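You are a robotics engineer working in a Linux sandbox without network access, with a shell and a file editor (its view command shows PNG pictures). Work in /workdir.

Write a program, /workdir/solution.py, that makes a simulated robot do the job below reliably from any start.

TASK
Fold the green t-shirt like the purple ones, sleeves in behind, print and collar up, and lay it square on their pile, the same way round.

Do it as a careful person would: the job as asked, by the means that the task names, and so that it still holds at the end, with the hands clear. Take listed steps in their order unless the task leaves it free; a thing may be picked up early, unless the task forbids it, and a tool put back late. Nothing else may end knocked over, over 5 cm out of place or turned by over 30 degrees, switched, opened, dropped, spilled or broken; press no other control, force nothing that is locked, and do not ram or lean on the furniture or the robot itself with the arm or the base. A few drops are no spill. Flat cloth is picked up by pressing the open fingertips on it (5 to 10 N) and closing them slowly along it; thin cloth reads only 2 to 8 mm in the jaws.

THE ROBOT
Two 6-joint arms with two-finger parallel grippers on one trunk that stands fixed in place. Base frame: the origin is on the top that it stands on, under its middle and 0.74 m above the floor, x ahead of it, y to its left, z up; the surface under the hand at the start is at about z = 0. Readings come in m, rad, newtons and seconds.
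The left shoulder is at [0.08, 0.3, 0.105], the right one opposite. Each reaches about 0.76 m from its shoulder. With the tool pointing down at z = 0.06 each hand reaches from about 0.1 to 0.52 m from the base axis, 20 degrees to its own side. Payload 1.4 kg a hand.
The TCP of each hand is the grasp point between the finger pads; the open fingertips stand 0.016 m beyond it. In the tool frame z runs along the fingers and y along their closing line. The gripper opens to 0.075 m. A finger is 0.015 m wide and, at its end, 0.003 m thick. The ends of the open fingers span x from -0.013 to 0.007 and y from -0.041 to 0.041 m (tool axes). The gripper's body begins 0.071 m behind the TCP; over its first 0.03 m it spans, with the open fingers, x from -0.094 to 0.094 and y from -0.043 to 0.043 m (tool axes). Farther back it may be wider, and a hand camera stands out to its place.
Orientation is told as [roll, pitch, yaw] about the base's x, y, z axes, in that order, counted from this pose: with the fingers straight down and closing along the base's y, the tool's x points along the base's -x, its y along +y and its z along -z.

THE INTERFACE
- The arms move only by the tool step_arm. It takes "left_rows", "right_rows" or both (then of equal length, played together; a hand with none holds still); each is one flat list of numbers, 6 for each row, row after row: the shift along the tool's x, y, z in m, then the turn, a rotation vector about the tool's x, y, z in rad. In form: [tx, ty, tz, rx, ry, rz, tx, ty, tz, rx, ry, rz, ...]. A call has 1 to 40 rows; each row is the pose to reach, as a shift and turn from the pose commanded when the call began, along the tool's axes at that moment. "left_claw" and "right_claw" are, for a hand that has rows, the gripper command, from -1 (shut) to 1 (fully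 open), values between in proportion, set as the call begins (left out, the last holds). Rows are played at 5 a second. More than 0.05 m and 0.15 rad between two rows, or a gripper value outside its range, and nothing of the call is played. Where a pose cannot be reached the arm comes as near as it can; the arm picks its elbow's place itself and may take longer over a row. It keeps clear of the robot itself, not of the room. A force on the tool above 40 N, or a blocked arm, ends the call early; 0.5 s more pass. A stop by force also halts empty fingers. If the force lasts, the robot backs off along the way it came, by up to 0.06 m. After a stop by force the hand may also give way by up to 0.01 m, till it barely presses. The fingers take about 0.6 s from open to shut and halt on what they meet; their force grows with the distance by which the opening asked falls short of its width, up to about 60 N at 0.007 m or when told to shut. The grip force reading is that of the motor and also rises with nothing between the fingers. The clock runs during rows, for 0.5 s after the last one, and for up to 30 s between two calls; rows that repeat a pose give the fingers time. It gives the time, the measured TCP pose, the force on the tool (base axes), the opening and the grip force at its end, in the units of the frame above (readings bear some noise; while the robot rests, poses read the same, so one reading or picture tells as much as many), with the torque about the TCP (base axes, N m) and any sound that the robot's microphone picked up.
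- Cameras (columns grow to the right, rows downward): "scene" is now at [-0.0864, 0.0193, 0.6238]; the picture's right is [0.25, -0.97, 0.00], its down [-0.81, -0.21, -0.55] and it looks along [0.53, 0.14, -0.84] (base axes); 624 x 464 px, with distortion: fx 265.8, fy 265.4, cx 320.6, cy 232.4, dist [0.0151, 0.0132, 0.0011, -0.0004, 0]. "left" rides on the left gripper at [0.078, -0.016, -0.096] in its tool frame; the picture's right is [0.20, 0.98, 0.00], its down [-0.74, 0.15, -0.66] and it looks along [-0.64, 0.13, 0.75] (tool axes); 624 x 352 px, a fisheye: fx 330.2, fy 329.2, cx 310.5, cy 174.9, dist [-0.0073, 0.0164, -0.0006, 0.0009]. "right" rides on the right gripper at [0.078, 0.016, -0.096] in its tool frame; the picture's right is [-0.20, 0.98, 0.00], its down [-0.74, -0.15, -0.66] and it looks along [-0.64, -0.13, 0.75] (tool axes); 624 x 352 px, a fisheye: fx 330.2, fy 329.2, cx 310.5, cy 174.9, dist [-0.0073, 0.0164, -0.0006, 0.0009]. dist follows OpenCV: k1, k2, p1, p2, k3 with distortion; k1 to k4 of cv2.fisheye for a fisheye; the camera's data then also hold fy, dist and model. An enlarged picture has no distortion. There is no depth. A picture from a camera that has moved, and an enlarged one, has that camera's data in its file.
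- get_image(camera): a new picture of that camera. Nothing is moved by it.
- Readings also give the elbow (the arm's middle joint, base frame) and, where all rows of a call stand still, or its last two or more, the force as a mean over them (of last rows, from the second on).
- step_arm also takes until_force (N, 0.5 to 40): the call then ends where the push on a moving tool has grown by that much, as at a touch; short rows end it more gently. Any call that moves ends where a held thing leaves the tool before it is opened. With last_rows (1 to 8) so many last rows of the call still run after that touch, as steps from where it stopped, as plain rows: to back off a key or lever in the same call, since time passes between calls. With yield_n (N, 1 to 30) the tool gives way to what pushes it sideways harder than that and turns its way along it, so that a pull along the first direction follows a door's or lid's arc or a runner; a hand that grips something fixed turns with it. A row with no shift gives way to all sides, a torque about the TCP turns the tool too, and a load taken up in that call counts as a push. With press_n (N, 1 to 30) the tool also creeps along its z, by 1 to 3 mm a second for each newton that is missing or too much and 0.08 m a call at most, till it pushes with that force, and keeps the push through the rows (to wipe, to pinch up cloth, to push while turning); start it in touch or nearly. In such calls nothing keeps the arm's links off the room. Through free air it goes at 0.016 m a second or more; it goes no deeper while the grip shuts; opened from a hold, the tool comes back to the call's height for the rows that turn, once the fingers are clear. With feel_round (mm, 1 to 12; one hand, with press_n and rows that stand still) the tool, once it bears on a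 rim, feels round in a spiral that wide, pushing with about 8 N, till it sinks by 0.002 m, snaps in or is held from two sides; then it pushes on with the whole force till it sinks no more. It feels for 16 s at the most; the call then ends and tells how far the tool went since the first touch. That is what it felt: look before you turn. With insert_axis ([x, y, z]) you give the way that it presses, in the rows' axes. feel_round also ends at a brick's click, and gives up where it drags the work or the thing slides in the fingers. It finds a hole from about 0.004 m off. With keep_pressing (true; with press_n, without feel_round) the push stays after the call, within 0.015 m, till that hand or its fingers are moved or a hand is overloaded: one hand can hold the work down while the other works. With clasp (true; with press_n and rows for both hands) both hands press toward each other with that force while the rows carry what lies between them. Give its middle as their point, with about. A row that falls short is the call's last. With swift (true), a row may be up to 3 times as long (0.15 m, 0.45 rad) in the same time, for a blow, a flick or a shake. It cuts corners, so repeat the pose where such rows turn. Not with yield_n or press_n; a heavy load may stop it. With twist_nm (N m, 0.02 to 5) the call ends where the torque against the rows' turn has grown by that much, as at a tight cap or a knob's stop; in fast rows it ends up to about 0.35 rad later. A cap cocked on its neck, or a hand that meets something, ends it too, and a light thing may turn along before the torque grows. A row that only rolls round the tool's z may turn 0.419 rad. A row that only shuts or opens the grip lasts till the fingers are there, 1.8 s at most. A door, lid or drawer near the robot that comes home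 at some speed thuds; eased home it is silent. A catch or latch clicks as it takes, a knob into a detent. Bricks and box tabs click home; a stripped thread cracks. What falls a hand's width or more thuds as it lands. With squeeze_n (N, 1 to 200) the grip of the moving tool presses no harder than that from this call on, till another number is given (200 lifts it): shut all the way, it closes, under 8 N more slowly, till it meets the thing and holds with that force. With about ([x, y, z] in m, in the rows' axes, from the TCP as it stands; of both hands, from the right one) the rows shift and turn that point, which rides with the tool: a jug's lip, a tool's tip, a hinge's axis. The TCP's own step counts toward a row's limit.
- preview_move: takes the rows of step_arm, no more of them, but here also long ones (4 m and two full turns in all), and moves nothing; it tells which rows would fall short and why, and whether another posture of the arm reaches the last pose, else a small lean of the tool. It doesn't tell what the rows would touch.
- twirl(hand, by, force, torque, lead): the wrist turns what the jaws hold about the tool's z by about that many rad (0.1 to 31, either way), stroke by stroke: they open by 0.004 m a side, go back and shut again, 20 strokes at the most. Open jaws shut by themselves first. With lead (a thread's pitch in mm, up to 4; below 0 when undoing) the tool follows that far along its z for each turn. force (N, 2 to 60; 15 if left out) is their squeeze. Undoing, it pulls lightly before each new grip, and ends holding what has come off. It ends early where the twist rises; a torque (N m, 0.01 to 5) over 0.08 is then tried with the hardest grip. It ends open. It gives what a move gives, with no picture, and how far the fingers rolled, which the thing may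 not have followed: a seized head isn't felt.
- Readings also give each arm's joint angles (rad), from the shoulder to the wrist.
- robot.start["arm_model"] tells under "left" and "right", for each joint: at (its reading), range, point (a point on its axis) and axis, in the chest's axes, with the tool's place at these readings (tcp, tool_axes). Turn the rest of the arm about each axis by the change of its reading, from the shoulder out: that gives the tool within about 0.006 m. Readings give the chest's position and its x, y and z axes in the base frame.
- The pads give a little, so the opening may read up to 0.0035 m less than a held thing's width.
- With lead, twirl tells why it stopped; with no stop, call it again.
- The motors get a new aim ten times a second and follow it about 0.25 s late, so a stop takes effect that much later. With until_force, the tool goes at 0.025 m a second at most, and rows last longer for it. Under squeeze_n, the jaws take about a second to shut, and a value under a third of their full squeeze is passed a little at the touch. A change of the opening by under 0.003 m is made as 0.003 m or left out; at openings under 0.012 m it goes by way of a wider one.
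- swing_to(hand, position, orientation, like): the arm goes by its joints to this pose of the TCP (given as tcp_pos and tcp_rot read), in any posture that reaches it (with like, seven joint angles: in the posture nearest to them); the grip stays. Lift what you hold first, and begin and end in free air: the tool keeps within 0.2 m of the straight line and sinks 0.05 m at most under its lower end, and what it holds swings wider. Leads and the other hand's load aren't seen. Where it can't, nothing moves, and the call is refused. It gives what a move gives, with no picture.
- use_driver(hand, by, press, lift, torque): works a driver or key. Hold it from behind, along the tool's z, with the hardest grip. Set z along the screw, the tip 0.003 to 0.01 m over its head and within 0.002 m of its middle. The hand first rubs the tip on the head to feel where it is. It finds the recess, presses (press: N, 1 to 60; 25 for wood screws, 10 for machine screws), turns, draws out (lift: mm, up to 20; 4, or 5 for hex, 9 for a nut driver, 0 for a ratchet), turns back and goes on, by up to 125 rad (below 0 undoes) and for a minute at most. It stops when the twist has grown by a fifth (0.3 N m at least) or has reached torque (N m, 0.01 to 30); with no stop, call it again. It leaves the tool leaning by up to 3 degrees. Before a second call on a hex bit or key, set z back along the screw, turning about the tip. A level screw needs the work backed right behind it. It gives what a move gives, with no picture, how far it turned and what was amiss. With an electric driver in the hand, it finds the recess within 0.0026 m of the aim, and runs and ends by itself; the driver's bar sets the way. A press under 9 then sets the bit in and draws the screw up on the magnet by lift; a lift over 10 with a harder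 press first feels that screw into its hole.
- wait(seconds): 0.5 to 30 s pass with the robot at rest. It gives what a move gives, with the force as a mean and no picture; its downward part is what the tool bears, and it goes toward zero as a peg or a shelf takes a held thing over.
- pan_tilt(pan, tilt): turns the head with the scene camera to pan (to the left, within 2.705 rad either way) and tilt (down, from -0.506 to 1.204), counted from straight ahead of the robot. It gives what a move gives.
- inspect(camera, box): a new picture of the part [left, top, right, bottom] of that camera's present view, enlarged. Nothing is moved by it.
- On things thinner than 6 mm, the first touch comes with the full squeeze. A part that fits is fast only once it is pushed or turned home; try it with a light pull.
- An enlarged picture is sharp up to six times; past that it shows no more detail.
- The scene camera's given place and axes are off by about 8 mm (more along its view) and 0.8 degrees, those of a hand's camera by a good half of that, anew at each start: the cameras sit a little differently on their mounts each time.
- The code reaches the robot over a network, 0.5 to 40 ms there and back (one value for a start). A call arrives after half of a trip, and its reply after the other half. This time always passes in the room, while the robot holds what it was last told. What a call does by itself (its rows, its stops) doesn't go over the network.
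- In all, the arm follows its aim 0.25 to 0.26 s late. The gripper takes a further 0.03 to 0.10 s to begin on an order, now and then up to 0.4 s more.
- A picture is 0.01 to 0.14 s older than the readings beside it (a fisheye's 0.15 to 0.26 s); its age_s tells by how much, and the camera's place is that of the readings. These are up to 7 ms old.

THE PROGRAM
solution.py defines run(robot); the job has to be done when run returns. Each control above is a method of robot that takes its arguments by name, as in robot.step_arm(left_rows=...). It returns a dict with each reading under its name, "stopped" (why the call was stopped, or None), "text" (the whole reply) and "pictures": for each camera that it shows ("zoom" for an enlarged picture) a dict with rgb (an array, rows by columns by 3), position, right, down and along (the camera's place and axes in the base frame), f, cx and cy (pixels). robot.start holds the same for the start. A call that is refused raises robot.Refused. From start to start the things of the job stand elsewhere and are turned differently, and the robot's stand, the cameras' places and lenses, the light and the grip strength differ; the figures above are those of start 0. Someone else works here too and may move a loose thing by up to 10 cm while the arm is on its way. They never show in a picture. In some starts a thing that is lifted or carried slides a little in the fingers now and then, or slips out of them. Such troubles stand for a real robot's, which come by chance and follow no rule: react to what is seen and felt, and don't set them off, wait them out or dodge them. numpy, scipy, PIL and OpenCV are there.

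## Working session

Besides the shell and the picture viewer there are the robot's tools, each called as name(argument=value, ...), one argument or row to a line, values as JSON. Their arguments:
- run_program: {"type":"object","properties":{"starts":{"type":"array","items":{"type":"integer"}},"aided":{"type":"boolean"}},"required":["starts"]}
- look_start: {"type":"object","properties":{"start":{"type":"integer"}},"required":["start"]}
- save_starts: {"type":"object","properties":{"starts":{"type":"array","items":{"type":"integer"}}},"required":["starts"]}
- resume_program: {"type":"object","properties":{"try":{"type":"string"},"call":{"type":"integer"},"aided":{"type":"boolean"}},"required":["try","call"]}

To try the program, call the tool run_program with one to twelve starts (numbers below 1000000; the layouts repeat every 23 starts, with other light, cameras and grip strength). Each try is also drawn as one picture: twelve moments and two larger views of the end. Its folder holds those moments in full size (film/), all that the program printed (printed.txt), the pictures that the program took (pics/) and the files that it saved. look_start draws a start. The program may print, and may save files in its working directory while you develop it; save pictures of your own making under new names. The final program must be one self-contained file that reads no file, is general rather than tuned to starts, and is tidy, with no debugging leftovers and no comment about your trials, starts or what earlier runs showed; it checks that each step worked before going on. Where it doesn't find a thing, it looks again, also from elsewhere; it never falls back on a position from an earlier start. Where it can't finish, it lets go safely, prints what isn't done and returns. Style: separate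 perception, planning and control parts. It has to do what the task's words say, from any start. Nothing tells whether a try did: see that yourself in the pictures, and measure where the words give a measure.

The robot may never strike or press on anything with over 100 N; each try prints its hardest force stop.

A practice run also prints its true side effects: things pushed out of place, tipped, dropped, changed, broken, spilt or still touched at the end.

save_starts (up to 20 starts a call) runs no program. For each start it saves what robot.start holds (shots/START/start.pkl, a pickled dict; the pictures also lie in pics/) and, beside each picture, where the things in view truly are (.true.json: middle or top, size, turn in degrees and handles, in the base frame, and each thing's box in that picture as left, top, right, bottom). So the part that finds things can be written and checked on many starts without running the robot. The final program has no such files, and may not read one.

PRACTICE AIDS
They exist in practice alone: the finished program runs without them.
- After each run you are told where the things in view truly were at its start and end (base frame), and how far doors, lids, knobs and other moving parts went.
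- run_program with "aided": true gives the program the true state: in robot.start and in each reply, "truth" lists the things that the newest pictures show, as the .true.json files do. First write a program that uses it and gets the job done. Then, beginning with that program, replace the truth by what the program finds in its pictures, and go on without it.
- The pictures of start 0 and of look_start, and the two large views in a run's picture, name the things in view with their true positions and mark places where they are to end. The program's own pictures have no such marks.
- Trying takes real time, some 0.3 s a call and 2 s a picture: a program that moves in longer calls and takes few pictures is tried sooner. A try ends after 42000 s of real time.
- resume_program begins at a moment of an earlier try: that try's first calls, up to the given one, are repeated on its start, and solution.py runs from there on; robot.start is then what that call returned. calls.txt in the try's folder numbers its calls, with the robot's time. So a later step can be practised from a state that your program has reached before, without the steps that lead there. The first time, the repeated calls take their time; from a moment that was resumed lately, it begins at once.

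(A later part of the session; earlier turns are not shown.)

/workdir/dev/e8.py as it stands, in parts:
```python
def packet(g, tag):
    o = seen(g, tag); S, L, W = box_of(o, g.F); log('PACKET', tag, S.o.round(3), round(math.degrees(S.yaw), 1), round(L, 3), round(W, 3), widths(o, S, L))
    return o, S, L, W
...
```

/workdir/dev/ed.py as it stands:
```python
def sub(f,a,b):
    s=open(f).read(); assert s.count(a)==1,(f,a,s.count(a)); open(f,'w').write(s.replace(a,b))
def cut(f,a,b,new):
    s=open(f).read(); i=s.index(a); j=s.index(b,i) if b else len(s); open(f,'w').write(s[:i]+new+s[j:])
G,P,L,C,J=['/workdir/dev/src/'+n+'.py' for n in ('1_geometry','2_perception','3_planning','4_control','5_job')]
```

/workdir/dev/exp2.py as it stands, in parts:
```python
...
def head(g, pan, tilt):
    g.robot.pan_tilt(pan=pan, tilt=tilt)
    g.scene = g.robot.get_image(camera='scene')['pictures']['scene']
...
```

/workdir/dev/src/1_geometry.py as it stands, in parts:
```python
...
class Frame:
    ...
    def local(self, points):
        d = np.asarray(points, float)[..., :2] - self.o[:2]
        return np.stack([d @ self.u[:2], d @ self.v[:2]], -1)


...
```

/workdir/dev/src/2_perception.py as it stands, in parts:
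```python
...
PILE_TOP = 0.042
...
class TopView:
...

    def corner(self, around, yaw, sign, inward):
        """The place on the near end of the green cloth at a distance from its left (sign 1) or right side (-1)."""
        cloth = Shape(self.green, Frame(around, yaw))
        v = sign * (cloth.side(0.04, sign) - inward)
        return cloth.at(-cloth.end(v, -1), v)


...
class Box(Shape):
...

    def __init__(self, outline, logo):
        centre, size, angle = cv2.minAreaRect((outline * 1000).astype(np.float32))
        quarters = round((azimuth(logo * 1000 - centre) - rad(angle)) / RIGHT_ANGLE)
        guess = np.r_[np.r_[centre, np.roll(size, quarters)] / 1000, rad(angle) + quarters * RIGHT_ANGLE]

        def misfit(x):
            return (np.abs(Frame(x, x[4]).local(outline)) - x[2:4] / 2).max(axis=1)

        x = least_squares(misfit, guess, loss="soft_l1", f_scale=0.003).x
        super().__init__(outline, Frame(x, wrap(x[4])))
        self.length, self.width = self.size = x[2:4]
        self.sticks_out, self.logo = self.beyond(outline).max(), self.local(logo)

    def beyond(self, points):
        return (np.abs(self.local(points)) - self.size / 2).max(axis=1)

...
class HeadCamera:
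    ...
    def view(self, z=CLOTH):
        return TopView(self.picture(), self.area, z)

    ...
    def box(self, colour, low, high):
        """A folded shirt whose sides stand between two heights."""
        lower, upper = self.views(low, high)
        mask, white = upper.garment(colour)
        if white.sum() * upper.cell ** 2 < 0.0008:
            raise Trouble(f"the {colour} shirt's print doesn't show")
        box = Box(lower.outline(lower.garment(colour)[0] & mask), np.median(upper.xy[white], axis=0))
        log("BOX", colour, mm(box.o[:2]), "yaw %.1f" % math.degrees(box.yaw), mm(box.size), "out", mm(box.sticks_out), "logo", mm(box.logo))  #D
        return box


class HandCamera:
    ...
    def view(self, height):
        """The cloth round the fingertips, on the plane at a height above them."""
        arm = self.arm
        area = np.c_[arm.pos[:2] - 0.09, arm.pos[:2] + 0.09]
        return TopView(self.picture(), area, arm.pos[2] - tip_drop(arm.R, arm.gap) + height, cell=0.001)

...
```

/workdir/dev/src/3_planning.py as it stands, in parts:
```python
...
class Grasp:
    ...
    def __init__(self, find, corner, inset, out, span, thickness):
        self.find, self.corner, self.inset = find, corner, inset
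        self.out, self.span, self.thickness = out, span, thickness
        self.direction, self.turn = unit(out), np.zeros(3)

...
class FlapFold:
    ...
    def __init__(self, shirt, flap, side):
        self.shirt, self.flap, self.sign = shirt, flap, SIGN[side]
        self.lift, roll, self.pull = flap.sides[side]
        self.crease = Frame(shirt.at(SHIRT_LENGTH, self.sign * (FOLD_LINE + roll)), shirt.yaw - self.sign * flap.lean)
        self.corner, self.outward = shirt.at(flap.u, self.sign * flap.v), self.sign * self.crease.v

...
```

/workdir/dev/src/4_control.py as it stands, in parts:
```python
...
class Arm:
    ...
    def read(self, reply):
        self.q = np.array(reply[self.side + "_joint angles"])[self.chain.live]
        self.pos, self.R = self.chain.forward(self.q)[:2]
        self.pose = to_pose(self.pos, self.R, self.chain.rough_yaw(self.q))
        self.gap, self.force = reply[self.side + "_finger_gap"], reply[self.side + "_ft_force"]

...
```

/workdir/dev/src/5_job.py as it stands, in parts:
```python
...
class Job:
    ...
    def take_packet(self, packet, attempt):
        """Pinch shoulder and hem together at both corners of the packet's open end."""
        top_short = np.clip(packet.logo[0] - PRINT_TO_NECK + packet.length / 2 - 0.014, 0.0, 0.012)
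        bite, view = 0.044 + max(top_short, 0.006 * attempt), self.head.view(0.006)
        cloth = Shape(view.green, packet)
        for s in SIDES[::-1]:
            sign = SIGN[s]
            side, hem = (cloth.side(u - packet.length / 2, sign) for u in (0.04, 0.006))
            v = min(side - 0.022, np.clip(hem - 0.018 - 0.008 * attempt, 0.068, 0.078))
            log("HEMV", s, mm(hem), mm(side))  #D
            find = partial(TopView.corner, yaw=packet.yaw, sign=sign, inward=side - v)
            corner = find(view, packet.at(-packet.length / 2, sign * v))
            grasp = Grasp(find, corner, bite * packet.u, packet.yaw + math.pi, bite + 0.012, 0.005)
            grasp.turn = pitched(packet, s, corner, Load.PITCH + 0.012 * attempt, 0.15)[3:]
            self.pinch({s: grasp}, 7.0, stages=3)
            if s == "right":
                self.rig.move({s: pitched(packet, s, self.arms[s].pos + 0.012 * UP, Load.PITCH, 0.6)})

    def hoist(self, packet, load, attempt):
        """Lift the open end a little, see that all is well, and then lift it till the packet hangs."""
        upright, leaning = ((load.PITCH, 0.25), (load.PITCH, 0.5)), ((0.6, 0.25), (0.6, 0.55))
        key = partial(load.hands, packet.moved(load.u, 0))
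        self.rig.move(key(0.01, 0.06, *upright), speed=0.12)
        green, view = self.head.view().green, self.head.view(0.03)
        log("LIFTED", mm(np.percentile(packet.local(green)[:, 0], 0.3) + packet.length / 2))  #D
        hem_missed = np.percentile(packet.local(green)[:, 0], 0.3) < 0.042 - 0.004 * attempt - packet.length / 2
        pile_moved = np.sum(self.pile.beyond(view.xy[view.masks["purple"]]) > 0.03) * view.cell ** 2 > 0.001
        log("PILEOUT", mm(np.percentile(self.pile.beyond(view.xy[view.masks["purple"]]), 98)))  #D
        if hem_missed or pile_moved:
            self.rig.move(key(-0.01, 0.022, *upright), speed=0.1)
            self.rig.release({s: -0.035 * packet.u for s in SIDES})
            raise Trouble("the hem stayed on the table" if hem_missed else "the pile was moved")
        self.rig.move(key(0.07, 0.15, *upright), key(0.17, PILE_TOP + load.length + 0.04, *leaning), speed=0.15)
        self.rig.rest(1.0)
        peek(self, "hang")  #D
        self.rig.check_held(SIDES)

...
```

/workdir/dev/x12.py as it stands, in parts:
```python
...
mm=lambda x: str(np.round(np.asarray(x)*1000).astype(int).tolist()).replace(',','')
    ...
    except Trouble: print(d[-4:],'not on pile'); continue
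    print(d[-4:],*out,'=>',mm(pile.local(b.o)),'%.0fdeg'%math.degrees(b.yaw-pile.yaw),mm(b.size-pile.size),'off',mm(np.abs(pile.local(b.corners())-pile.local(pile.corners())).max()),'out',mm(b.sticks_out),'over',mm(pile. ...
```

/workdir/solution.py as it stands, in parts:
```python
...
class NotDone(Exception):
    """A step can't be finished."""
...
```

View /workdir/pics/m.png

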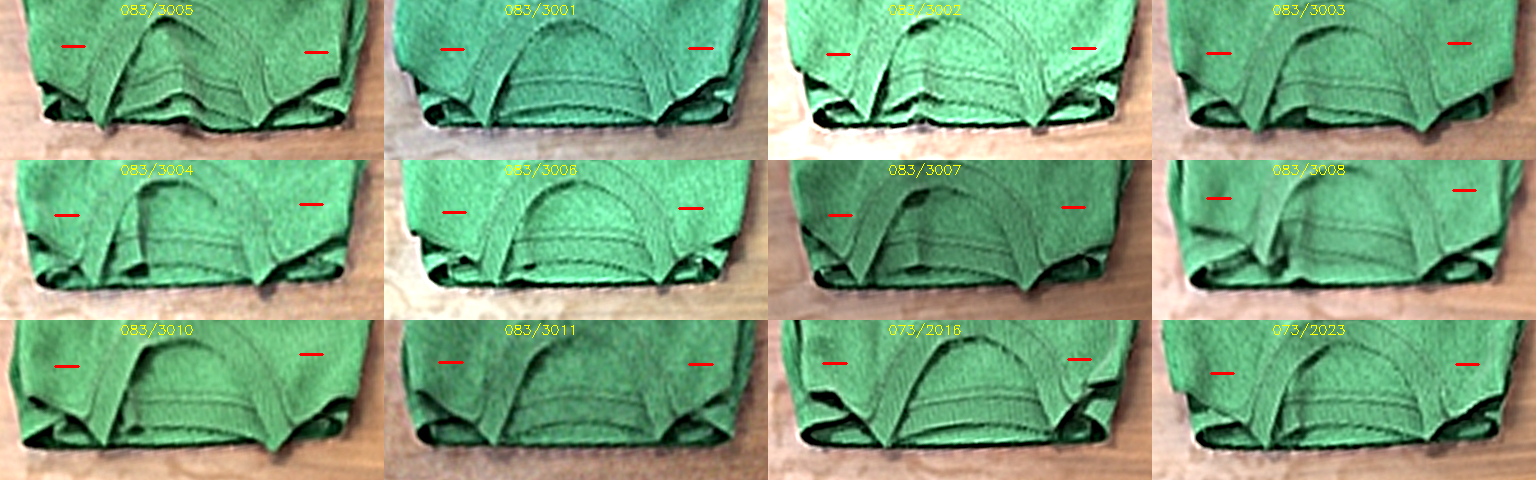

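```bash
cd /workdir/dev; python3 - <<'EOF'
from ed import *
sub(P,'''    def __init__(self, outline, logo):
        centre''','''    def __init__(self, outline, logo, logo_area):
        centre''')
sub(P,'''        self.sticks_out, self.logo = self.beyond(outline).max(), self.local(logo)
''','''        self.sticks_out, self.logo, self.logo_area = self.beyond(outline).max(), self.local(logo), logo_area
''')
sub(P,'''        if white.sum() * upper.cell ** 2 < 0.0008:
''','''        logo_area = white.sum() * upper.cell ** 2
        if logo_area < 0.0008:
''')
sub(P,'np.median(upper.xy[white], axis=0))','np.median(upper.xy[white], axis=0), logo_area)')
sub(J,'packet.length / 2 - 0.014, 0.0, 0.012)','packet.length / 2 - 0.014, 0.0, 0.009)')
sub(J,'0.044 + max(top_short, 0.006 * attempt)','0.048 + max(top_short, 0.004 * attempt)')
sub(J,'< 0.042 - 0.004 * attempt','< 0.046 - 0.005 * attempt')
s=open('x12.py').read()
s=s.replace("'over',mm(pile.beyond(b.outline).max()))","'over',mm(pile.beyond(b.outline).max()),'print %.2f'%(b.logo_area/pile.logo_area))")
open('x12.py','w').write(s)
EOF
python3 x12.py 069 073 083 | awk '{printf "%s:%s ", $1, $NF}'
```

```text
2001:0.88 2002:0.73 2003:0.85 2004:0.63 2005:0.74 2006:0.79 2007:pile 2008:0.84 2009:0.63 2010:0.72 2011:0.76 2012:0.83 2013:0.76 2014:0.84 2015:0.88 2016:0.89 2017:0.69 2018:0.85 2019:0.91 2020:0.90 2021:0.79 2022:0.88 2023:0.63 3000:0.79 3001:0.77 3002:0.69 3003:0.88 3004:0.78 3005:0.63 3006:0.59 3007:0.98 3008:0.78 3009:0.91 3010:0.83 3011:0.94 
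```

```bash
cd /workdir/dev; cp old/src083/2_perception.py src/; python3 - <<'EOF'
from ed import *
sub(P,'''    def corner(self, around, yaw, sign, inward):''','''    def creased(self, packet):
        """The share of a packet's face, below its collar, that lies in the shade of creases."""
        face = (packet.beyond(self.xy.reshape(-1, 2)) < -0.02) & (packet.local(self.xy)[..., 0].ravel() > -0.03)
        light = self.rgb[..., 1].ravel()[face]
        return np.mean(light < 0.7 * np.median(light))

    def corner(self, around, yaw, sign, inward):''')
sub(P,'''        face = (packet.beyond(self.xy.reshape(-1, 2)) < -0.02) & (packet.local(self.xy)[..., 0].ravel() > -0.03)
        light = self.rgb[..., 1].ravel()[face]
''','''        light = self.rgb[(packet.beyond(self.xy) < -0.02) & (packet.local(self.xy)[..., 0] > -0.03), 1]
''')
sub(P,'return (np.abs(self.local(points)) - self.size / 2).max(axis=1)','return (np.abs(self.local(points)) - self.size / 2).max(axis=-1)')
sub('x12.py',"'print %.2f'%(b.logo_area/pile.logo_area)","'crease %.1f'%(100*H.view(PILE_TOP+0.02).creased(b))")
EOF
python3 x12.py 069 073 083 | awk '{printf "%s:%s ", $1, $NF}'
```

```text
2001:0.0 2002:0.0 2003:0.0 2004:4.6 2005:0.0 2006:0.0 2007:pile 2008:0.0 2009:0.0 2010:0.0 2011:0.0 2012:0.0 2013:0.0 2014:0.0 2015:0.0 2016:0.0 2017:0.0 2018:0.0 2019:0.0 2020:0.0 2021:0.0 2022:0.0 2023:0.7 3000:0.0 3001:0.0 3002:0.0 3003:0.0 3004:0.0 3005:21.7 3006:0.0 3007:0.0 3008:0.0 3009:0.0 3010:0.0 3011:0.0 
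```

```bash
cd /workdir/dev; ls; cat build.sh; md5sum ../solution.py old/final083.py; diff -r src old/src083; cat src/5_job.py
```

```text
build.sh
cal.py
cal2.py
cal3.py
cal4.py
cal5.py
callno.py
cchk.py
cdata.pkl
cdata.py
cfit.npy
cfit.py
cfit2.py
coll.py
ctl.py
dbg.py
dg.sh
dr.py
dry.py
e10.py
e11.py
e12.py
e13.py
e14.py
e15.py
e16.py
e8.py
e9.py
ed.py
exp.py
exp2.py
expl.py
f1.py
f2.py
f3.py
f4.py
f5.py
f6.py
fake.py
fin.py
four.sh
hs.py
job.py
kin.py
kin0.py
last.sh
lg.sh
mm.py
mont.py
old
ov.py
paths.py
per.py
per0.py
pv.py
reach.py
reg.py
rep.sh
res.py
res2.py
res3.py
sel.py
sim.py
sl.py
src
st.py
sum.sh
surv.py
t1.py
t2.py
tail.py
tv.py
two.sh
v10.sh
var.py
vs.py
wb.py
wm.py
wt.py
x1.py
x10.py
x11.py
x12.py
x13.py
x2.py
x3.py
x4.py
x5.py
x6.py
x7.py
x8.py
x9.py
zv.py
# build.sh [final]
cd /workdir/dev
if [ "$1" = final ]; then cat src/*.py | grep -v '  #D$' > ../solution.py; else cat var.py src/*.py dbg.py $1 > ../solution.py; fi
python3 -m py_compile ../solution.py; wc -l ../solution.py
281cbbac0ff1a0fb16ee13917eb79e84  ../solution.py
281cbbac0ff1a0fb16ee13917eb79e84  old/final083.py
diff -r src/2_perception.py old/src083/2_perception.py
129,133d128
<     def creased(self, packet):
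<         """The share of a packet's face, below its collar, that lies in the shade of creases."""
<         light = self.rgb[(packet.beyond(self.xy) < -0.02) & (packet.local(self.xy)[..., 0] > -0.03), 1]
<         return np.mean(light < 0.7 * np.median(light))
< 
190c185
<         return (np.abs(self.local(points)) - self.size / 2).max(axis=-1)
---
>         return (np.abs(self.local(points)) - self.size / 2).max(axis=1)
diff -r src/5_job.py old/src083/5_job.py
217,218c217,218
<         top_short = np.clip(packet.logo[0] - PRINT_TO_NECK + packet.length / 2 - 0.014, 0.0, 0.009)
<         bite, view = 0.048 + max(top_short, 0.004 * attempt), self.head.view(0.006)
---
>         top_short = np.clip(packet.logo[0] - PRINT_TO_NECK + packet.length / 2 - 0.014, 0.0, 0.012)
>         bite, view = 0.044 + max(top_short, 0.006 * attempt), self.head.view(0.006)
240c240
<         hem_missed = np.percentile(packet.local(green)[:, 0], 0.3) < 0.046 - 0.005 * attempt - packet.length / 2
---
>         hem_missed = np.percentile(packet.local(green)[:, 0], 0.3) < 0.042 - 0.004 * attempt - packet.length / 2
# --------------------------------------------------------------------------------------------------------- job

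class Job:
    """The job's steps. Each looks first, does what is still to do, and raises Trouble if that didn't work."""

    def __init__(self, robot):
        self.robot, self.rig = robot, Rig(robot)
        self.arms = self.rig.arms
        self.hands = {s: HandCamera(robot, arm) for s, arm in self.arms.items()}
        self.head = self.shirt = self.pile = None
        self.folded = []

    def steps(self):
        return [("find the shirts", self.survey),
                *((f"fold the {s} {flap.name} in", partial(self.fold_flap, flap, s))
                  for flap in FLAPS for s in SIDES[::-1]),
                ("smooth the sides", self.smooth_sides),
                ("bring it within reach of both hands", self.bring_in_reach),
                ("fold the shirt in half", self.fold_in_half),
                ("turn it like the pile", self.turn_round),
                ("lay it on the pile", self.lay_on_pile),
                ("pat it smooth", self.pat_smooth),
                ("square it on the pile", self.check_result)]

    def survey(self, attempt):
        """Find the shirts, and calibrate the cameras and the arms on the flat one."""
        self.clear_view(pan=(0.1, -0.35, 0.55, 0.1)[attempt])
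        gauge, fingers = ShirtGauge(), {s: [] for s in SIDES}
        self.head.learn(gauge, self.see_shirt())
        shirt = self.see_shirt()
        for gap in (0.02, 0.06):
            self.rig.play({s: [arm.sent] * 4 for s, arm in self.arms.items()}, gap=gap)
            for s, camera in self.hands.items():
                fingers[s].append(camera.picture())
        for s, camera in self.hands.items():
            pics = []
            for p in viewpoints(shirt, camera.arm.chain):
                self.rig.travel({s: p}, gap=Rig.WIDEST)
                self.rig.rest()
                pics.append(camera.picture())
            self.rig.park([s])
            camera.learn(gauge, shirt, fingers[s], pics)
        self.rig.rest()
        log("ERRS", {s: (self.arms[s].chain.error.round(5).tolist(), c.error.round(5).tolist()) for s, c in self.hands.items()})  #D
        self.see_shirt()
        if max(np.linalg.norm(self.shirt.at(u, 0) - shirt.at(u, 0)) for u in (0, SHIRT_LENGTH)) > 0.004:
            raise Trouble("the green shirt was moved while the hands looked at it")
        self.see_pile()

    def clear_view(self, pan):
        """Park the arms where they don't hide the shirt, and turn the head to it."""
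        for s in SIDES:
            self.rig.stow(s)
        self.head = HeadCamera(self.robot, pan)
        middle = self.green_outline().mean(axis=0)
        for s, sign in SIGN.items():
            if sign * middle[1] > 0.15:
                self.rig.parks[s] = ASIDE[s]
                self.rig.stow(s)
                self.head = HeadCamera(self.robot, 0.7 * azimuth(middle))

    def nearest_arm(self, point):
        return min(self.arms.values(), key=lambda arm: arm.chain.radius(point))

    def see_shirt(self):
        self.shirt, share = fit_shirt(self.green_outline(), self.folded)
        log("SHIRT", mm(self.shirt.o), "%.1f" % math.degrees(self.shirt.yaw), share)  #D
        if share < 0.6:
            raise Trouble("the green shirt doesn't lie flat and in full view")
        return self.shirt

    def green_outline(self):
        view = self.head.view()
        return view.outline(view.masks["green"])

    def see_pile(self):
        self.pile = self.head.box("purple", 0.008, 0.03)

    def see_packet(self, base=0.0):
        return self.head.box("green", base + 0.004, base + 0.016)

    def see_strip(self):
        view = self.head.view(0.005)
        self.shirt = fit_strip(view.outline(view.masks["green"]), self.shirt.yaw)
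        log("STRIP", where(), widths(self.shirt))  #D
        return view, self.shirt

    def pinch(self, grasps, force, stages=1, replan=None):
        """Pinch corners, guided by the hands' cameras."""
        landing = dict(grasps)
        seen = {s: g.corner for s, g in grasps.items()}  #D
        self.rig.approach({s: g.at() for s, g in grasps.items()}, max(g.span for g in grasps.values()))
        for tolerance in (0.005, 0.007, 0.012):
            self.rig.land({s: g.at() for s, g in landing.items()}, force)
            for s, g in landing.items():
                if not self.hands[s].too_low():
                    g.corner = g.find(self.hands[s].view(g.thickness), g.corner)
                else: log("LOW", s)  #D
                log("TIP", where(), s, mm((g.corner - seen[s])[:2]), mm(Frame(g.at(), azimuth(g.direction)).local(self.arms[s].pos)), "z", mm(self.arms[s].pos[2] - tip_drop(self.arms[s].R, self.arms[s].gap)))  #D
            landing = {s: g for s, g in landing.items() if g.miss(self.arms[s].pos) > tolerance}
            if not landing:
                return self.rig.shut(grasps, force, stages)
            self.rig.move({s: np.r_[self.arms[s].pos + (0.016 + 2 * g.thickness) * UP, g.turn]
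                           for s, g in landing.items()})
            if replan and any(g.miss(self.arms[s].pos) > 0.01 for s, g in landing.items()):
                replan()
        raise Trouble("the fingers don't get to the corner")

    def between_hands(self, frame):
        """The middle between the hands in a frame, and half their distance."""
        left, right = (self.arms[s].pos for s in SIDES)
        return *frame.local((left + right) / 2), np.linalg.norm(left - right) / 2

    def fold_flap(self, flap, side, attempt):
        view = self.head.view()
        self.shirt = fit_shirt(view.outline(view.masks["green"]), self.folded)[0]
        log("SHIRT", mm(self.shirt.o), "%.1f" % math.degrees(self.shirt.yaw))  #D
        fold = FlapFold(self.shirt, flap, side)
        arm, grasp = self.nearest_arm(fold.corner), fold.grasp(view, attempt)
        plan = partial(orient, arm, grasp, fold.crease.yaw, flap.tilt, self.pile)
        self.pinch({arm.side: plan()}, 7.0, replan=plan)
        on_other_sleeve = len(self.folded) == 3
        path = fold.path(arm.pose, grasp.corner, 2 * CLOTH * on_other_sleeve)
        self.rig.follow({arm.side: list(off_the_foot(arm.chain, path))})
        self.rig.release({arm.side: -0.028 * fold.outward})
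        self.rig.park([arm.side])
        if not fold.done(self.green_outline()):
            raise Trouble(f"the {flap.name} still lies outside")
        self.see_pile()
        self.folded.append(side)

    def smooth_sides(self, attempt):
        """Nudge cloth that bulges out along a side back to the fold line."""
        for sign in (1, -1):
            for height in (0.024, 0.016):
                strip = self.see_strip()[1]
                u, bulge = max(strip.uv[strip.uv[:, 0] > SHIRT_LENGTH / 2] * [1, sign], key=lambda point: point[1])
                log("BULGE", sign, mm([u, bulge]))  #D
                if bulge < FOLD_LINE + 0.016:
                    break
                hand = self.nearest_arm(strip.at(u, sign * bulge)).side
                yaw = strip.yaw - SIGN[hand] * RIGHT_ANGLE
                self.rig.stroke(hand, *(pose(strip.at(u - 0.03, sign * v, height), yaw, 0.15, strip.yaw)
                                        for v in (bulge + 0.035, FOLD_LINE - 0.012)))
                self.rig.park([hand])

    def bring_in_reach(self, attempt):
        """Slide a shirt that lies too far to one side for both hands alongside the pile, by one half at a time."""
        strip = self.see_strip()[1]
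        if abs(strip.o[1]) < 0.15:
            return
        arm = self.nearest_arm(strip.o)
        place, sign = alongside(self.pile, strip, arm.chain), SIGN[arm.side]
        for _ in range(9):
            halves = [(strip.part(u), place.at(u, 0)) for u in (0.11, 0.37)]
            log("NEAR", mm(strip.o), mm(place.o), [(mm(place.local(h.o)), round(math.degrees(h.yaw - place.yaw))) for h, _ in halves])  #D
            misses = [math.dist(half.o, goal) + 0.15 * abs(half.yaw - place.yaw) for half, goal in halves]
            if max(misses) < 0.02:
                return
            half, goal = halves[np.argmax(misses)]
            to = half.o + (goal - half.o) * min(1.1, 0.08 / max(misses))
            collar_half, hem_half = (to if h is half else h.o for h, _ in halves)
            self.rig.slide({arm.side: pose(half.at(0, -sign * 0.055), half.yaw + sign * RIGHT_ANGLE)},
                           half.o, to, azimuth(hem_half - collar_half) - half.yaw, gap=Rig.WIDEST)
            self.rig.park([arm.side])
            strip = self.see_strip()[1]
        if math.dist(strip.o, place.o) > 0.04:
            raise NotDone("the shirt doesn't follow the fingers")

    def fold_in_half(self, attempt):
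        view, strip = self.see_strip()
        if strip.end(0, 1) < SHIRT_LENGTH - 0.05:
            raise NotDone("the shirt no longer lies stretched out")
        fold = HalfFold(strip, self.arms)
        self.rig.travel(fold.ready(), speed=0.2)
        self.pinch({s: fold.grasp(s, view, self.pile, attempt) for s in SIDES}, 6.0, stages=2)
        held, v, half = self.between_hands(strip)
        log("SPAN", mm([held, v, half]))  #D
        self.rig.move(*fold.peel(v, half), speed=0.12)
        self.rig.check_held(SIDES)
        self.rig.move(*fold.lay(find_hem(self.head.view(), strip), held, v, half), speed=0.15)
        self.rig.release(fold.sweeps())
        self.rig.park()
        if self.see_packet().length > SHIRT_LENGTH / 2 + 0.05:
            raise NotDone("the collar didn't come to lie on the hem")

    def turn_round(self, attempt):
        place = turning_place(self.pile)
        for _ in range(5):
            packet = self.see_packet()
            angle = wrap(-packet.yaw - RIGHT_ANGLE) + RIGHT_ANGLE
            if abs(angle) < rad(10) and np.linalg.norm(packet.o - place) < 0.04:
                return
            angle = angle / math.ceil(abs(angle) / rad(110)) * 1.02
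            self.rig.slide(on_diagonal(packet, angle), packet.o, place, angle)
            self.rig.park()
        raise NotDone("the folded shirt doesn't follow the fingers")

    def lay_on_pile(self, attempt):
        packet = self.see_packet()
        if attempt and np.linalg.norm(packet.o - self.pile.o) < 0.1:
            return
        if np.abs(packet.size - self.pile.size).max() > 0.05:
            raise NotDone("the shirt has come unfolded")
        if attempt:
            self.turn_round(attempt)
            packet = self.see_packet()
        self.see_pile()
        self.take_packet(packet, attempt)
        load = Load(self.arms["right"].chain, packet, *self.between_hands(packet))
        log("SPAN", mm(self.between_hands(packet)))  #D
        self.hoist(packet, load, attempt)
        self.drape(load)

    def take_packet(self, packet, attempt):
        """Pinch shoulder and hem together at both corners of the packet's open end."""
        top_short = np.clip(packet.logo[0] - PRINT_TO_NECK + packet.length / 2 - 0.014, 0.0, 0.009)
        bite, view = 0.048 + max(top_short, 0.004 * attempt), self.head.view(0.006)
        cloth = Shape(view.green, packet)
        for s in SIDES[::-1]:
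            sign = SIGN[s]
            side, hem = (cloth.side(u - packet.length / 2, sign) for u in (0.04, 0.006))
            v = min(side - 0.022, np.clip(hem - 0.018 - 0.008 * attempt, 0.068, 0.078))
            log("HEMV", s, mm(hem), mm(side))  #D
            find = partial(TopView.corner, yaw=packet.yaw, sign=sign, inward=side - v)
            corner = find(view, packet.at(-packet.length / 2, sign * v))
            grasp = Grasp(find, corner, bite * packet.u, packet.yaw + math.pi, bite + 0.012, 0.005)
            grasp.turn = pitched(packet, s, corner, Load.PITCH + 0.012 * attempt, 0.15)[3:]
            self.pinch({s: grasp}, 7.0, stages=3)
            if s == "right":
                self.rig.move({s: pitched(packet, s, self.arms[s].pos + 0.012 * UP, Load.PITCH, 0.6)})

    def hoist(self, packet, load, attempt):
        """Lift the open end a little, see that all is well, and then lift it till the packet hangs."""
        upright, leaning = ((load.PITCH, 0.25), (load.PITCH, 0.5)), ((0.6, 0.25), (0.6, 0.55))
        key = partial(load.hands, packet.moved(load.u, 0))
        self.rig.move(key(0.01, 0.06, *upright), speed=0.12)
        green, view = self.head.view().green, self.head.view(0.03)
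        log("LIFTED", mm(np.percentile(packet.local(green)[:, 0], 0.3) + packet.length / 2))  #D
        hem_missed = np.percentile(packet.local(green)[:, 0], 0.3) < 0.046 - 0.005 * attempt - packet.length / 2
        pile_moved = np.sum(self.pile.beyond(view.xy[view.masks["purple"]]) > 0.03) * view.cell ** 2 > 0.001
        log("PILEOUT", mm(np.percentile(self.pile.beyond(view.xy[view.masks["purple"]]), 98)))  #D
        if hem_missed or pile_moved:
            self.rig.move(key(-0.01, 0.022, *upright), speed=0.1)
            self.rig.release({s: -0.035 * packet.u for s in SIDES})
            raise Trouble("the hem stayed on the table" if hem_missed else "the pile was moved")
        self.rig.move(key(0.07, 0.15, *upright), key(0.17, PILE_TOP + load.length + 0.04, *leaning), speed=0.15)
        self.rig.rest(1.0)
        peek(self, "hang")  #D
        self.rig.check_held(SIDES)

    def drape(self, load):
        """Lay the load on the pile, again if it strays to one side, and let go."""
        drape = Drape(self.pile, load)
        for tries_left in (2, 1, 0):
            self.rig.move(*drape.bring(), speed=0.15)
            self.rig.move(drape.touch(), speed=0.1)
            self.rig.move(*drape.lay(), speed=0.12)
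            self.rig.check_held(SIDES)
            end, stray = self.far_end(load)
            log("SLANT", mm(load.slant))  #D
            if abs(stray) < 0.006 or not tries_left:
                break
            self.rig.move(*drape.undo(), speed=0.12)
            load.slant += np.clip(stray / (load.length - 0.02), -0.1, 0.1)
        back = max(end - 0.12, 0.6 * (0.11 - end))
        if back > 0.004:
            self.rig.move(drape.laid(min(back, 0.02)), speed=0.05)
        opening, *leaving = drape.leave([self.arms[s].pos for s in SIDES])
        self.rig.move(opening, gap=0.024, squeeze_n=200)
        self.rig.move(*leaving, speed=0.12)
        self.rig.move(drape.right_hand_away())

    def far_end(self, load):
        """Where the middle of the held shirt's far end lies on the pile; in its place if that can't be seen."""
        with suppress(Trouble):
            return find_far_end(self.head.green(PILE_TOP + 0.004, PILE_TOP + 0.02), self.pile, load.width)
        return self.pile.length / 2, 0.0

    def pat_smooth(self, attempt):
        self.rig.parks["left"] = OFF_THE_PILE
        self.rig.park()
        self.rig.pat("left", pats(self.see_packet(PILE_TOP), PILE_TOP + 0.005))
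        self.rig.park(["left"])

    def check_result(self, attempt):
        packet = self.see_packet(PILE_TOP)
        overhead(self)  #D
        off = np.abs(self.pile.local(packet.corners()) - self.pile.local(self.pile.corners())).max()
        log("RESULT", mm(self.pile.local(packet.o)), "%.1f" % math.degrees(packet.yaw - self.pile.yaw), mm(packet.size), "off", mm(off), "out", mm(packet.sticks_out))  #D
        if off > 0.025 or np.abs(packet.size - self.pile.size).max() > 0.025 or packet.sticks_out > 0.015:
            raise NotDone(f"its corners lie up to {off * 100:.1f} cm off the pile's, "
                          f"and cloth sticks out by {packet.sticks_out * 100:.1f} cm")


def perform(job, step, tries=4):
    """Do a step, again after trouble; gives None, or why it couldn't be done."""
    for attempt in range(tries):
        try:
            return step(attempt)
        except (Trouble, NotDone, job.robot.Refused, *NOTHING_TO_MEASURE) as failure:
            log("FAIL", attempt, repr(failure))  #D
            job.rig.withdraw()
            if isinstance(failure, NotDone) or attempt == tries - 1:
                return failure


def run(robot):
    job = Job(robot)
    steps = job.steps()
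    for k, (_, step) in enumerate(steps):
        failure = perform(job, step)
        if failure:
            print(f"Not done: {'; '.join(name for name, _ in steps[k:])} ({failure}).")
            return
    print("The green shirt lies folded on the pile.")
```

```bash
cd /workdir/dev; cat ed.py; sed -n 60,215p src/2_perception.py; cat x12.py; cat fin.py
```

```text
def sub(f,a,b):
    s=open(f).read(); assert s.count(a)==1,(f,a,s.count(a)); open(f,'w').write(s.replace(a,b))
def cut(f,a,b,new):
    s=open(f).read(); i=s.index(a); j=s.index(b,i) if b else len(s); open(f,'w').write(s[:i]+new+s[j:])
G,P,L,C,J=['/workdir/dev/src/'+n+'.py' for n in ('1_geometry','2_perception','3_planning','4_control','5_job')]


def sample(pic, points):
    """The colours that a picture shows at a grid of points."""
    px = project(pic, points).astype(np.float32)
    return cv2.remap(smoothed(pic), px[..., 0], px[..., 1], cv2.INTER_LINEAR)


def edge_rays(pic):
    """Rays, in a fisheye's or an undistorted camera's axes, to the green cloth's edge where no dark finger hides it."""
    rgb = smoothed(pic)
    green, light = colour_masks(rgb)["green"], rgb.sum(axis=2)
    if not green.any():
        raise Trouble("the green shirt is not in view")
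    hidden = morph(morph((light < 0.75 * np.median(light[green])) & ~green, cv2.MORPH_OPEN, 5), cv2.MORPH_DILATE, 15)
    hidden = np.pad(hidden[3:-3, 3:-3], 3, constant_values=True)
    px = np.vstack(cv2.findContours(green.astype(np.uint8), cv2.RETR_EXTERNAL, cv2.CHAIN_APPROX_NONE)[0])[:, 0]
    xy = (px[~hidden[px[:, 1], px[:, 0]]][::8] - (pic["cx"], pic["cy"])) / (pic["f"], pic.get("fy", pic["f"]))
    r = np.linalg.norm(xy, axis=1, keepdims=True) + 1e-9
    angle = np.arctan(r)
    for _ in range(6 * (pic.get("model") == "fisheye")):
        angle = r / fisheye_gain(pic, angle)
    return np.c_[xy / r * np.sin(angle), np.cos(angle)]


def largest(mask):
    """The contour of a mask's largest piece."""
    found = cv2.findContours(mask.astype(np.uint8), cv2.RETR_EXTERNAL, cv2.CHAIN_APPROX_NONE)[0]
    contour = max(found, key=cv2.contourArea, default=[])
    if len(contour) < 40:
        raise Trouble("the cloth is not in view")
    return contour


class TopView:
    """A picture laid out on a level plane, as seen from above."""

    def __init__(self, pic, area, z=CLOTH, cell=0.0015):
        self.cell = cell
        self.xy = np.stack(np.meshgrid(*(np.arange(*ends, cell) for ends in area), indexing="ij"), -1)
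        self.rgb = sample(pic, np.dstack([self.xy, np.full(self.xy.shape[:2], z)]))
        self.masks = colour_masks(self.rgb)
        self.green = self.xy[self.masks["green"]]

    def outline(self, mask):
        columns, rows = largest(mask)[:, 0].T
        return self.xy[rows, columns]

    def garment(self, colour):
        """Masks of the largest piece of a colour together with its print, and of the print alone."""
        mask = self.masks[colour]
        hull = cv2.fillConvexPoly(np.zeros(mask.shape, np.uint8), cv2.convexHull(largest(mask)), 1) > 0
        pale = self.rgb.min(axis=2)
        ground = np.median(pale[mask & hull])
        white = hull & (pale > ground + max(45, 0.55 * (np.percentile(pale[hull], 99) - ground)))
        white = morph(white & ~mask, cv2.MORPH_OPEN, 5)
        return hull & (mask | morph(white, cv2.MORPH_DILATE, 49)), white

    def tip(self, around, toward, radius=0.06):
        """The point, a little inside the green cloth near a place, that lies farthest toward an azimuth."""
        depth = cv2.distanceTransform(self.masks["green"].astype(np.uint8), cv2.DIST_L2, 5) * self.cell
        points = self.xy[(depth > 0.004) & (np.linalg.norm(self.xy - around[:2], axis=2) < radius)]
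        if len(points) > 50:
            reach = points @ unit(toward)[:2]
            tip = points[reach > reach.max() - 0.002].mean(axis=0)
            if np.linalg.norm(tip - around[:2]) < radius - 0.005:
                return np.r_[tip, 0.0]
        raise Trouble("the cloth's corner doesn't show")

    def creased(self, packet):
        """The share of a packet's face, below its collar, that lies in the shade of creases."""
        light = self.rgb[(packet.beyond(self.xy) < -0.02) & (packet.local(self.xy)[..., 0] > -0.03), 1]
        return np.mean(light < 0.7 * np.median(light))

    def corner(self, around, yaw, sign, inward):
        """The place on the near end of the green cloth at a distance from its left (sign 1) or right side (-1)."""
        cloth = Shape(self.green, Frame(around, yaw))
        v = sign * (cloth.side(0.04, sign) - inward)
        return cloth.at(-cloth.end(v, -1), v)


class Shape(Frame):
    """An outline together with the frame in which it is measured."""

    def __init__(self, outline, frame):
        super().__init__(frame.o, frame.yaw)
        self.outline, self.uv = outline, frame.local(outline)

    def side(self, u, sign):
        """How far the outline reaches to the left (sign 1) or right (-1) at u."""
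        return self.reach(sign * self.uv[:, 1], self.uv[:, 0] - u)

    def end(self, v, sign):
        """How far the outline reaches along u (sign 1) or against it (-1) at v."""
        return self.reach(sign * self.uv[:, 0], self.uv[:, 1] - v)

    def middle(self, u):
        return (self.side(u, 1) - self.side(u, -1)) / 2

    def part(self, u):
        """The frame that lies midway between the sides at u, and runs along them there."""
        us = np.linspace(-0.07, 0.07, 8)
        slope, offset = np.polyfit(us, [self.middle(u + du) for du in us], 1)
        return Frame(self.at(u, offset), self.yaw + math.atan(slope))

    @staticmethod
    def reach(along, across):
        near = np.abs(across) < 0.005
        if not near.any():
            raise Trouble("the shirt has not the shape that it should have")
        return along[near].max()


class Box(Shape):
    """A folded shirt: the rectangle that fits it, with u toward the end that its print lies nearest to."""

    def __init__(self, outline, logo):
        centre, size, angle = cv2.minAreaRect((outline * 1000).astype(np.float32))
        quarters = round((azimuth(logo * 1000 - centre) - rad(angle)) / RIGHT_ANGLE)
        guess = np.r_[np.r_[centre, np.roll(size, quarters)] / 1000, rad(angle) + quarters * RIGHT_ANGLE]

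        def misfit(x):
            return (np.abs(Frame(x, x[4]).local(outline)) - x[2:4] / 2).max(axis=1)

        x = least_squares(misfit, guess, loss="soft_l1", f_scale=0.003).x
        super().__init__(outline, Frame(x, wrap(x[4])))
        self.length, self.width = self.size = x[2:4]
        self.sticks_out, self.logo = self.beyond(outline).max(), self.local(logo)

    def beyond(self, points):
        return (np.abs(self.local(points)) - self.size / 2).max(axis=-1)

    def corners(self):
        return np.array([self.at(*self.size * (a, b) / 2) for a in (-1, 1) for b in (-1, 1)])


def shirt_outline(folded=(), step=0.0005):
    """Points along the flat shirt's outline; folded names a side once for its hem corner and again for its sleeve."""
    hem = (SHIRT_LENGTH, FOLD_LINE)
    stages = HALF_SHIRT, np.vstack([HALF_SHIRT[:-1], hem]), np.vstack([HALF_SHIRT[:4], (0.008, FOLD_LINE), hem])
    left, right = (stages[folded.count(s)] for s in SIDES)
    polygon = np.vstack([left, right[:0:-1] * [1, -1]])
    return np.vstack([np.linspace(a, b, max(1, int(np.linalg.norm(b - a) / step)), endpoint=False)
                      for a, b in zip(polygon, np.roll(polygon, -1, 0))])


def fit_shirt(outline, folded=()):
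    """The flat shirt's frame, and the share of an outline's points that fit it."""
    tree, seen = cKDTree(shirt_outline(folded)), outline[::2]

    def frame(x):
        return Frame(x, wrap(x[2])).moved(*-tree.data.mean(axis=0))

    def misfit(x):
        return tree.query(frame(x).local(seen))[0]

"""drape measurements and final corners from the pictures of final-build runs (head camera recalibrated offline)"""
import sys,glob,os,numpy as np,cv2,math
V={}
src="".join(l for f in sorted(glob.glob('src/*.py')) for l in open(f) if not l.rstrip('\n').endswith('  #D'))
exec(src)
from per0 import load
mm=lambda x: str(np.round(np.asarray(x)*1000).astype(int).tolist()).replace(',','')
gauge=ShirtGauge()
for d in [d for r in sys.argv[1:] for d in sorted(glob.glob('../runs/%s*'%r))]:
    fs=sorted(glob.glob(d+'/pics/*.png')); kinds=[os.path.basename(f)[4:-4] for f in fs]; Z=[i for i,k in enumerate(kinds) if k=='zoom']
    H=HeadCamera.__new__(HeadCamera); H.area=np.array([[0,0.7],[-0.7,0.65]]); H.error=np.zeros(6)
    def use(i):
        pic=load(fs[i]); H.picture=lambda:placed(pic,pic['position']+H.error[:3],rot(H.error[3:])@axes_of(pic))
    use(Z[2]); v=H.view(); H.learn(gauge,fit_shirt(v.outline(v.masks['green']))[0])
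    k=max(i for i in range(1,len(fs)-1) if kinds[i-1:i+2]==['left','zoom','zoom']); j=Z.index(k)
    use(Z[j-1]); pile=H.box('purple',0.008,0.03); pk=H.box('green',0.004,0.016); H.area=np.c_[pile.o[:2]-0.22,pile.o[:2]+0.22]; out=[]
    for i in Z[j+2+os.path.exists(d+'/log.txt'):-2]:
        use(i); g=H.green(PILE_TOP+0.004,PILE_TOP+0.02); laid=Shape(g,pile)
        try: out.append(mm([*find_far_end(g,pile,pk.width),laid.end(0.07,1)-laid.end(-0.07,1)]))
        except Trouble: out.append('-')
    use(Z[-1])
    try: b=H.box('green',PILE_TOP+0.004,PILE_TOP+0.016)
    except Trouble: print(d[-4:],'not on pile'); continue
    print(d[-4:],*out,'=>',mm(pile.local(b.o)),'%.0fdeg'%math.degrees(b.yaw-pile.yaw),mm(b.size-pile.size),'off',mm(np.abs(pile.local(b.corners())-pile.local(pile.corners())).max()),'out',mm(b.sticks_out),'over',mm(pile.beyond(b.outline).max()),'crease %.1f'%(100*H.view(PILE_TOP+0.02).creased(b)))
"""fin.py cols px run[/starts] ... : last zoom picture of each run, cropped round the green cloth (works without log)"""
import sys,glob,cv2,numpy as np
cols,W=int(sys.argv[1]),int(sys.argv[2]); ims=[]
for a in sys.argv[3:]:
    a,_,n=a.partition('#')
    r,_,sts=a.partition('/')
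    ds=sorted(glob.glob('/workdir/runs/%s_*'%r),key=lambda d:(len(d),d))
    if sts: ds=[x for s in sts.split(',') for x in ds if x.split('start')[-1]==s]
    for d in ds:
      for k in (n or '-1').split(','):
        f=sorted(glob.glob(d+'/pics/*zoom.png'))[int(k)]; im=cv2.imread(f); x=cv2.GaussianBlur(im,(0,0),1).astype(float); s=x.sum(2)+15
        m=((x[...,1]-x[...,2])/s>0.07)&((x[...,1]-x[...,0])/s>0.03)
        c=max(cv2.findContours(m.astype('u1'),0,1)[0],key=cv2.contourArea); bx,by,w,h=cv2.boundingRect(c); R=0.62*max(w,h)
        M=np.array([[W/2/R,0,W/2-(bx+w/2)*W/2/R],[0,W/2/R,W/2-(by+h/2+0.04*h)*W/2/R]])
        o=cv2.warpAffine(im,M,(W,W),flags=cv2.INTER_CUBIC)
        t=d.split('start')[-1]; cv2.putText(o,t,(4,14),0,0.45,(0,0,0),3); cv2.putText(o,t,(4,14),0,0.45,(0,255,255),1); ims.append(o)
while len(ims)%cols: ims.append(np.zeros_like(ims[0]))
cv2.imwrite('/workdir/pics/m.png',np.vstack([np.hstack(ims[i:i+cols]) for i in range(0,len(ims),cols)]))
```

```bash
cd /workdir/dev; python3 - <<'E'
from ed import *
sub(J,'''                          f"and cloth sticks out by {packet.sticks_out * 100:.1f} cm")
''','''                          f"and cloth sticks out by {packet.sticks_out * 100:.1f} cm")
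        if self.head.view(PILE_TOP + 0.02).creased(packet) > 0.01:
            raise NotDone("its top is creased")
''')
E
bash build.sh final; awk 'length>120' ../solution.py; grep -nE 'log\(|V\[|#D|truth|open\(|peek|overhead' ../solution.py; python3 -m pyflakes ../solution.py 2>/dev/null; cp ../solution.py old/final084.py; rm -rf old/src084; cp -r src old/src084; md5sum ../solution.py; python3 x12.py 083 | head -12
```

```text
1381 ../solution.py
551:        light = [cv2.GaussianBlur(np.log(np.sum(pic["rgb"], axis=2) + 20.0), (0, 0), 1.0) for pic in pics]
5fdc359b1a3f46a1bb37ae4437fb733f  ../solution.py
3000 - => [-6 -4] -3deg [-2 12] off 16 out 11 over 19 crease 0.0
3001 [111 -6 -13] => [2 -6] -0deg [-2 6] off 9 out 11 over 16 crease 0.0
3002 [117 -7 -10] [116 -4 -17] => [7 -3] 1deg [0 11] off 11 out 9 over 15 crease 0.0
3003 [121 6 -8] [122 4 0] => [5 4] -2deg [-3 15] off 14 out 10 over 15 crease 0.0
3004 [122 -2 -8] => [6 -4] 2deg [-5 8] off 12 out 14 over 15 crease 0.0
3005 [141 -2 -25] => [1 -4] 2deg [0 8] off 11 out 7 over 12 crease 21.7
3006 [119 4 -7] => [10 3] 2deg [1 15] off 14 out 9 over 17 crease 0.0
3007 [124 10 -11] [121 6 -4] [119 3 1] => [6 3] 0deg [-5 3] off 9 out 13 over 7 crease 0.0
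3008 [108 6 -13] [112 4 -10] => [2 4] 1deg [-5 -5] off 9 out 9 over 4 crease 0.0
3009 [122 -2 -4] => [8 0] -0deg [0 6] off 9 out 7 over 11 crease 0.0
3010 [116 -6 7] => [0 -3] -4deg [-6 7] off 15 out 10 over 15 crease 0.0
3011 [116 15 -19] [115 3 2] => [-1 2] 0deg [0 0] off 3 out 10 over 10 crease 0.0
```

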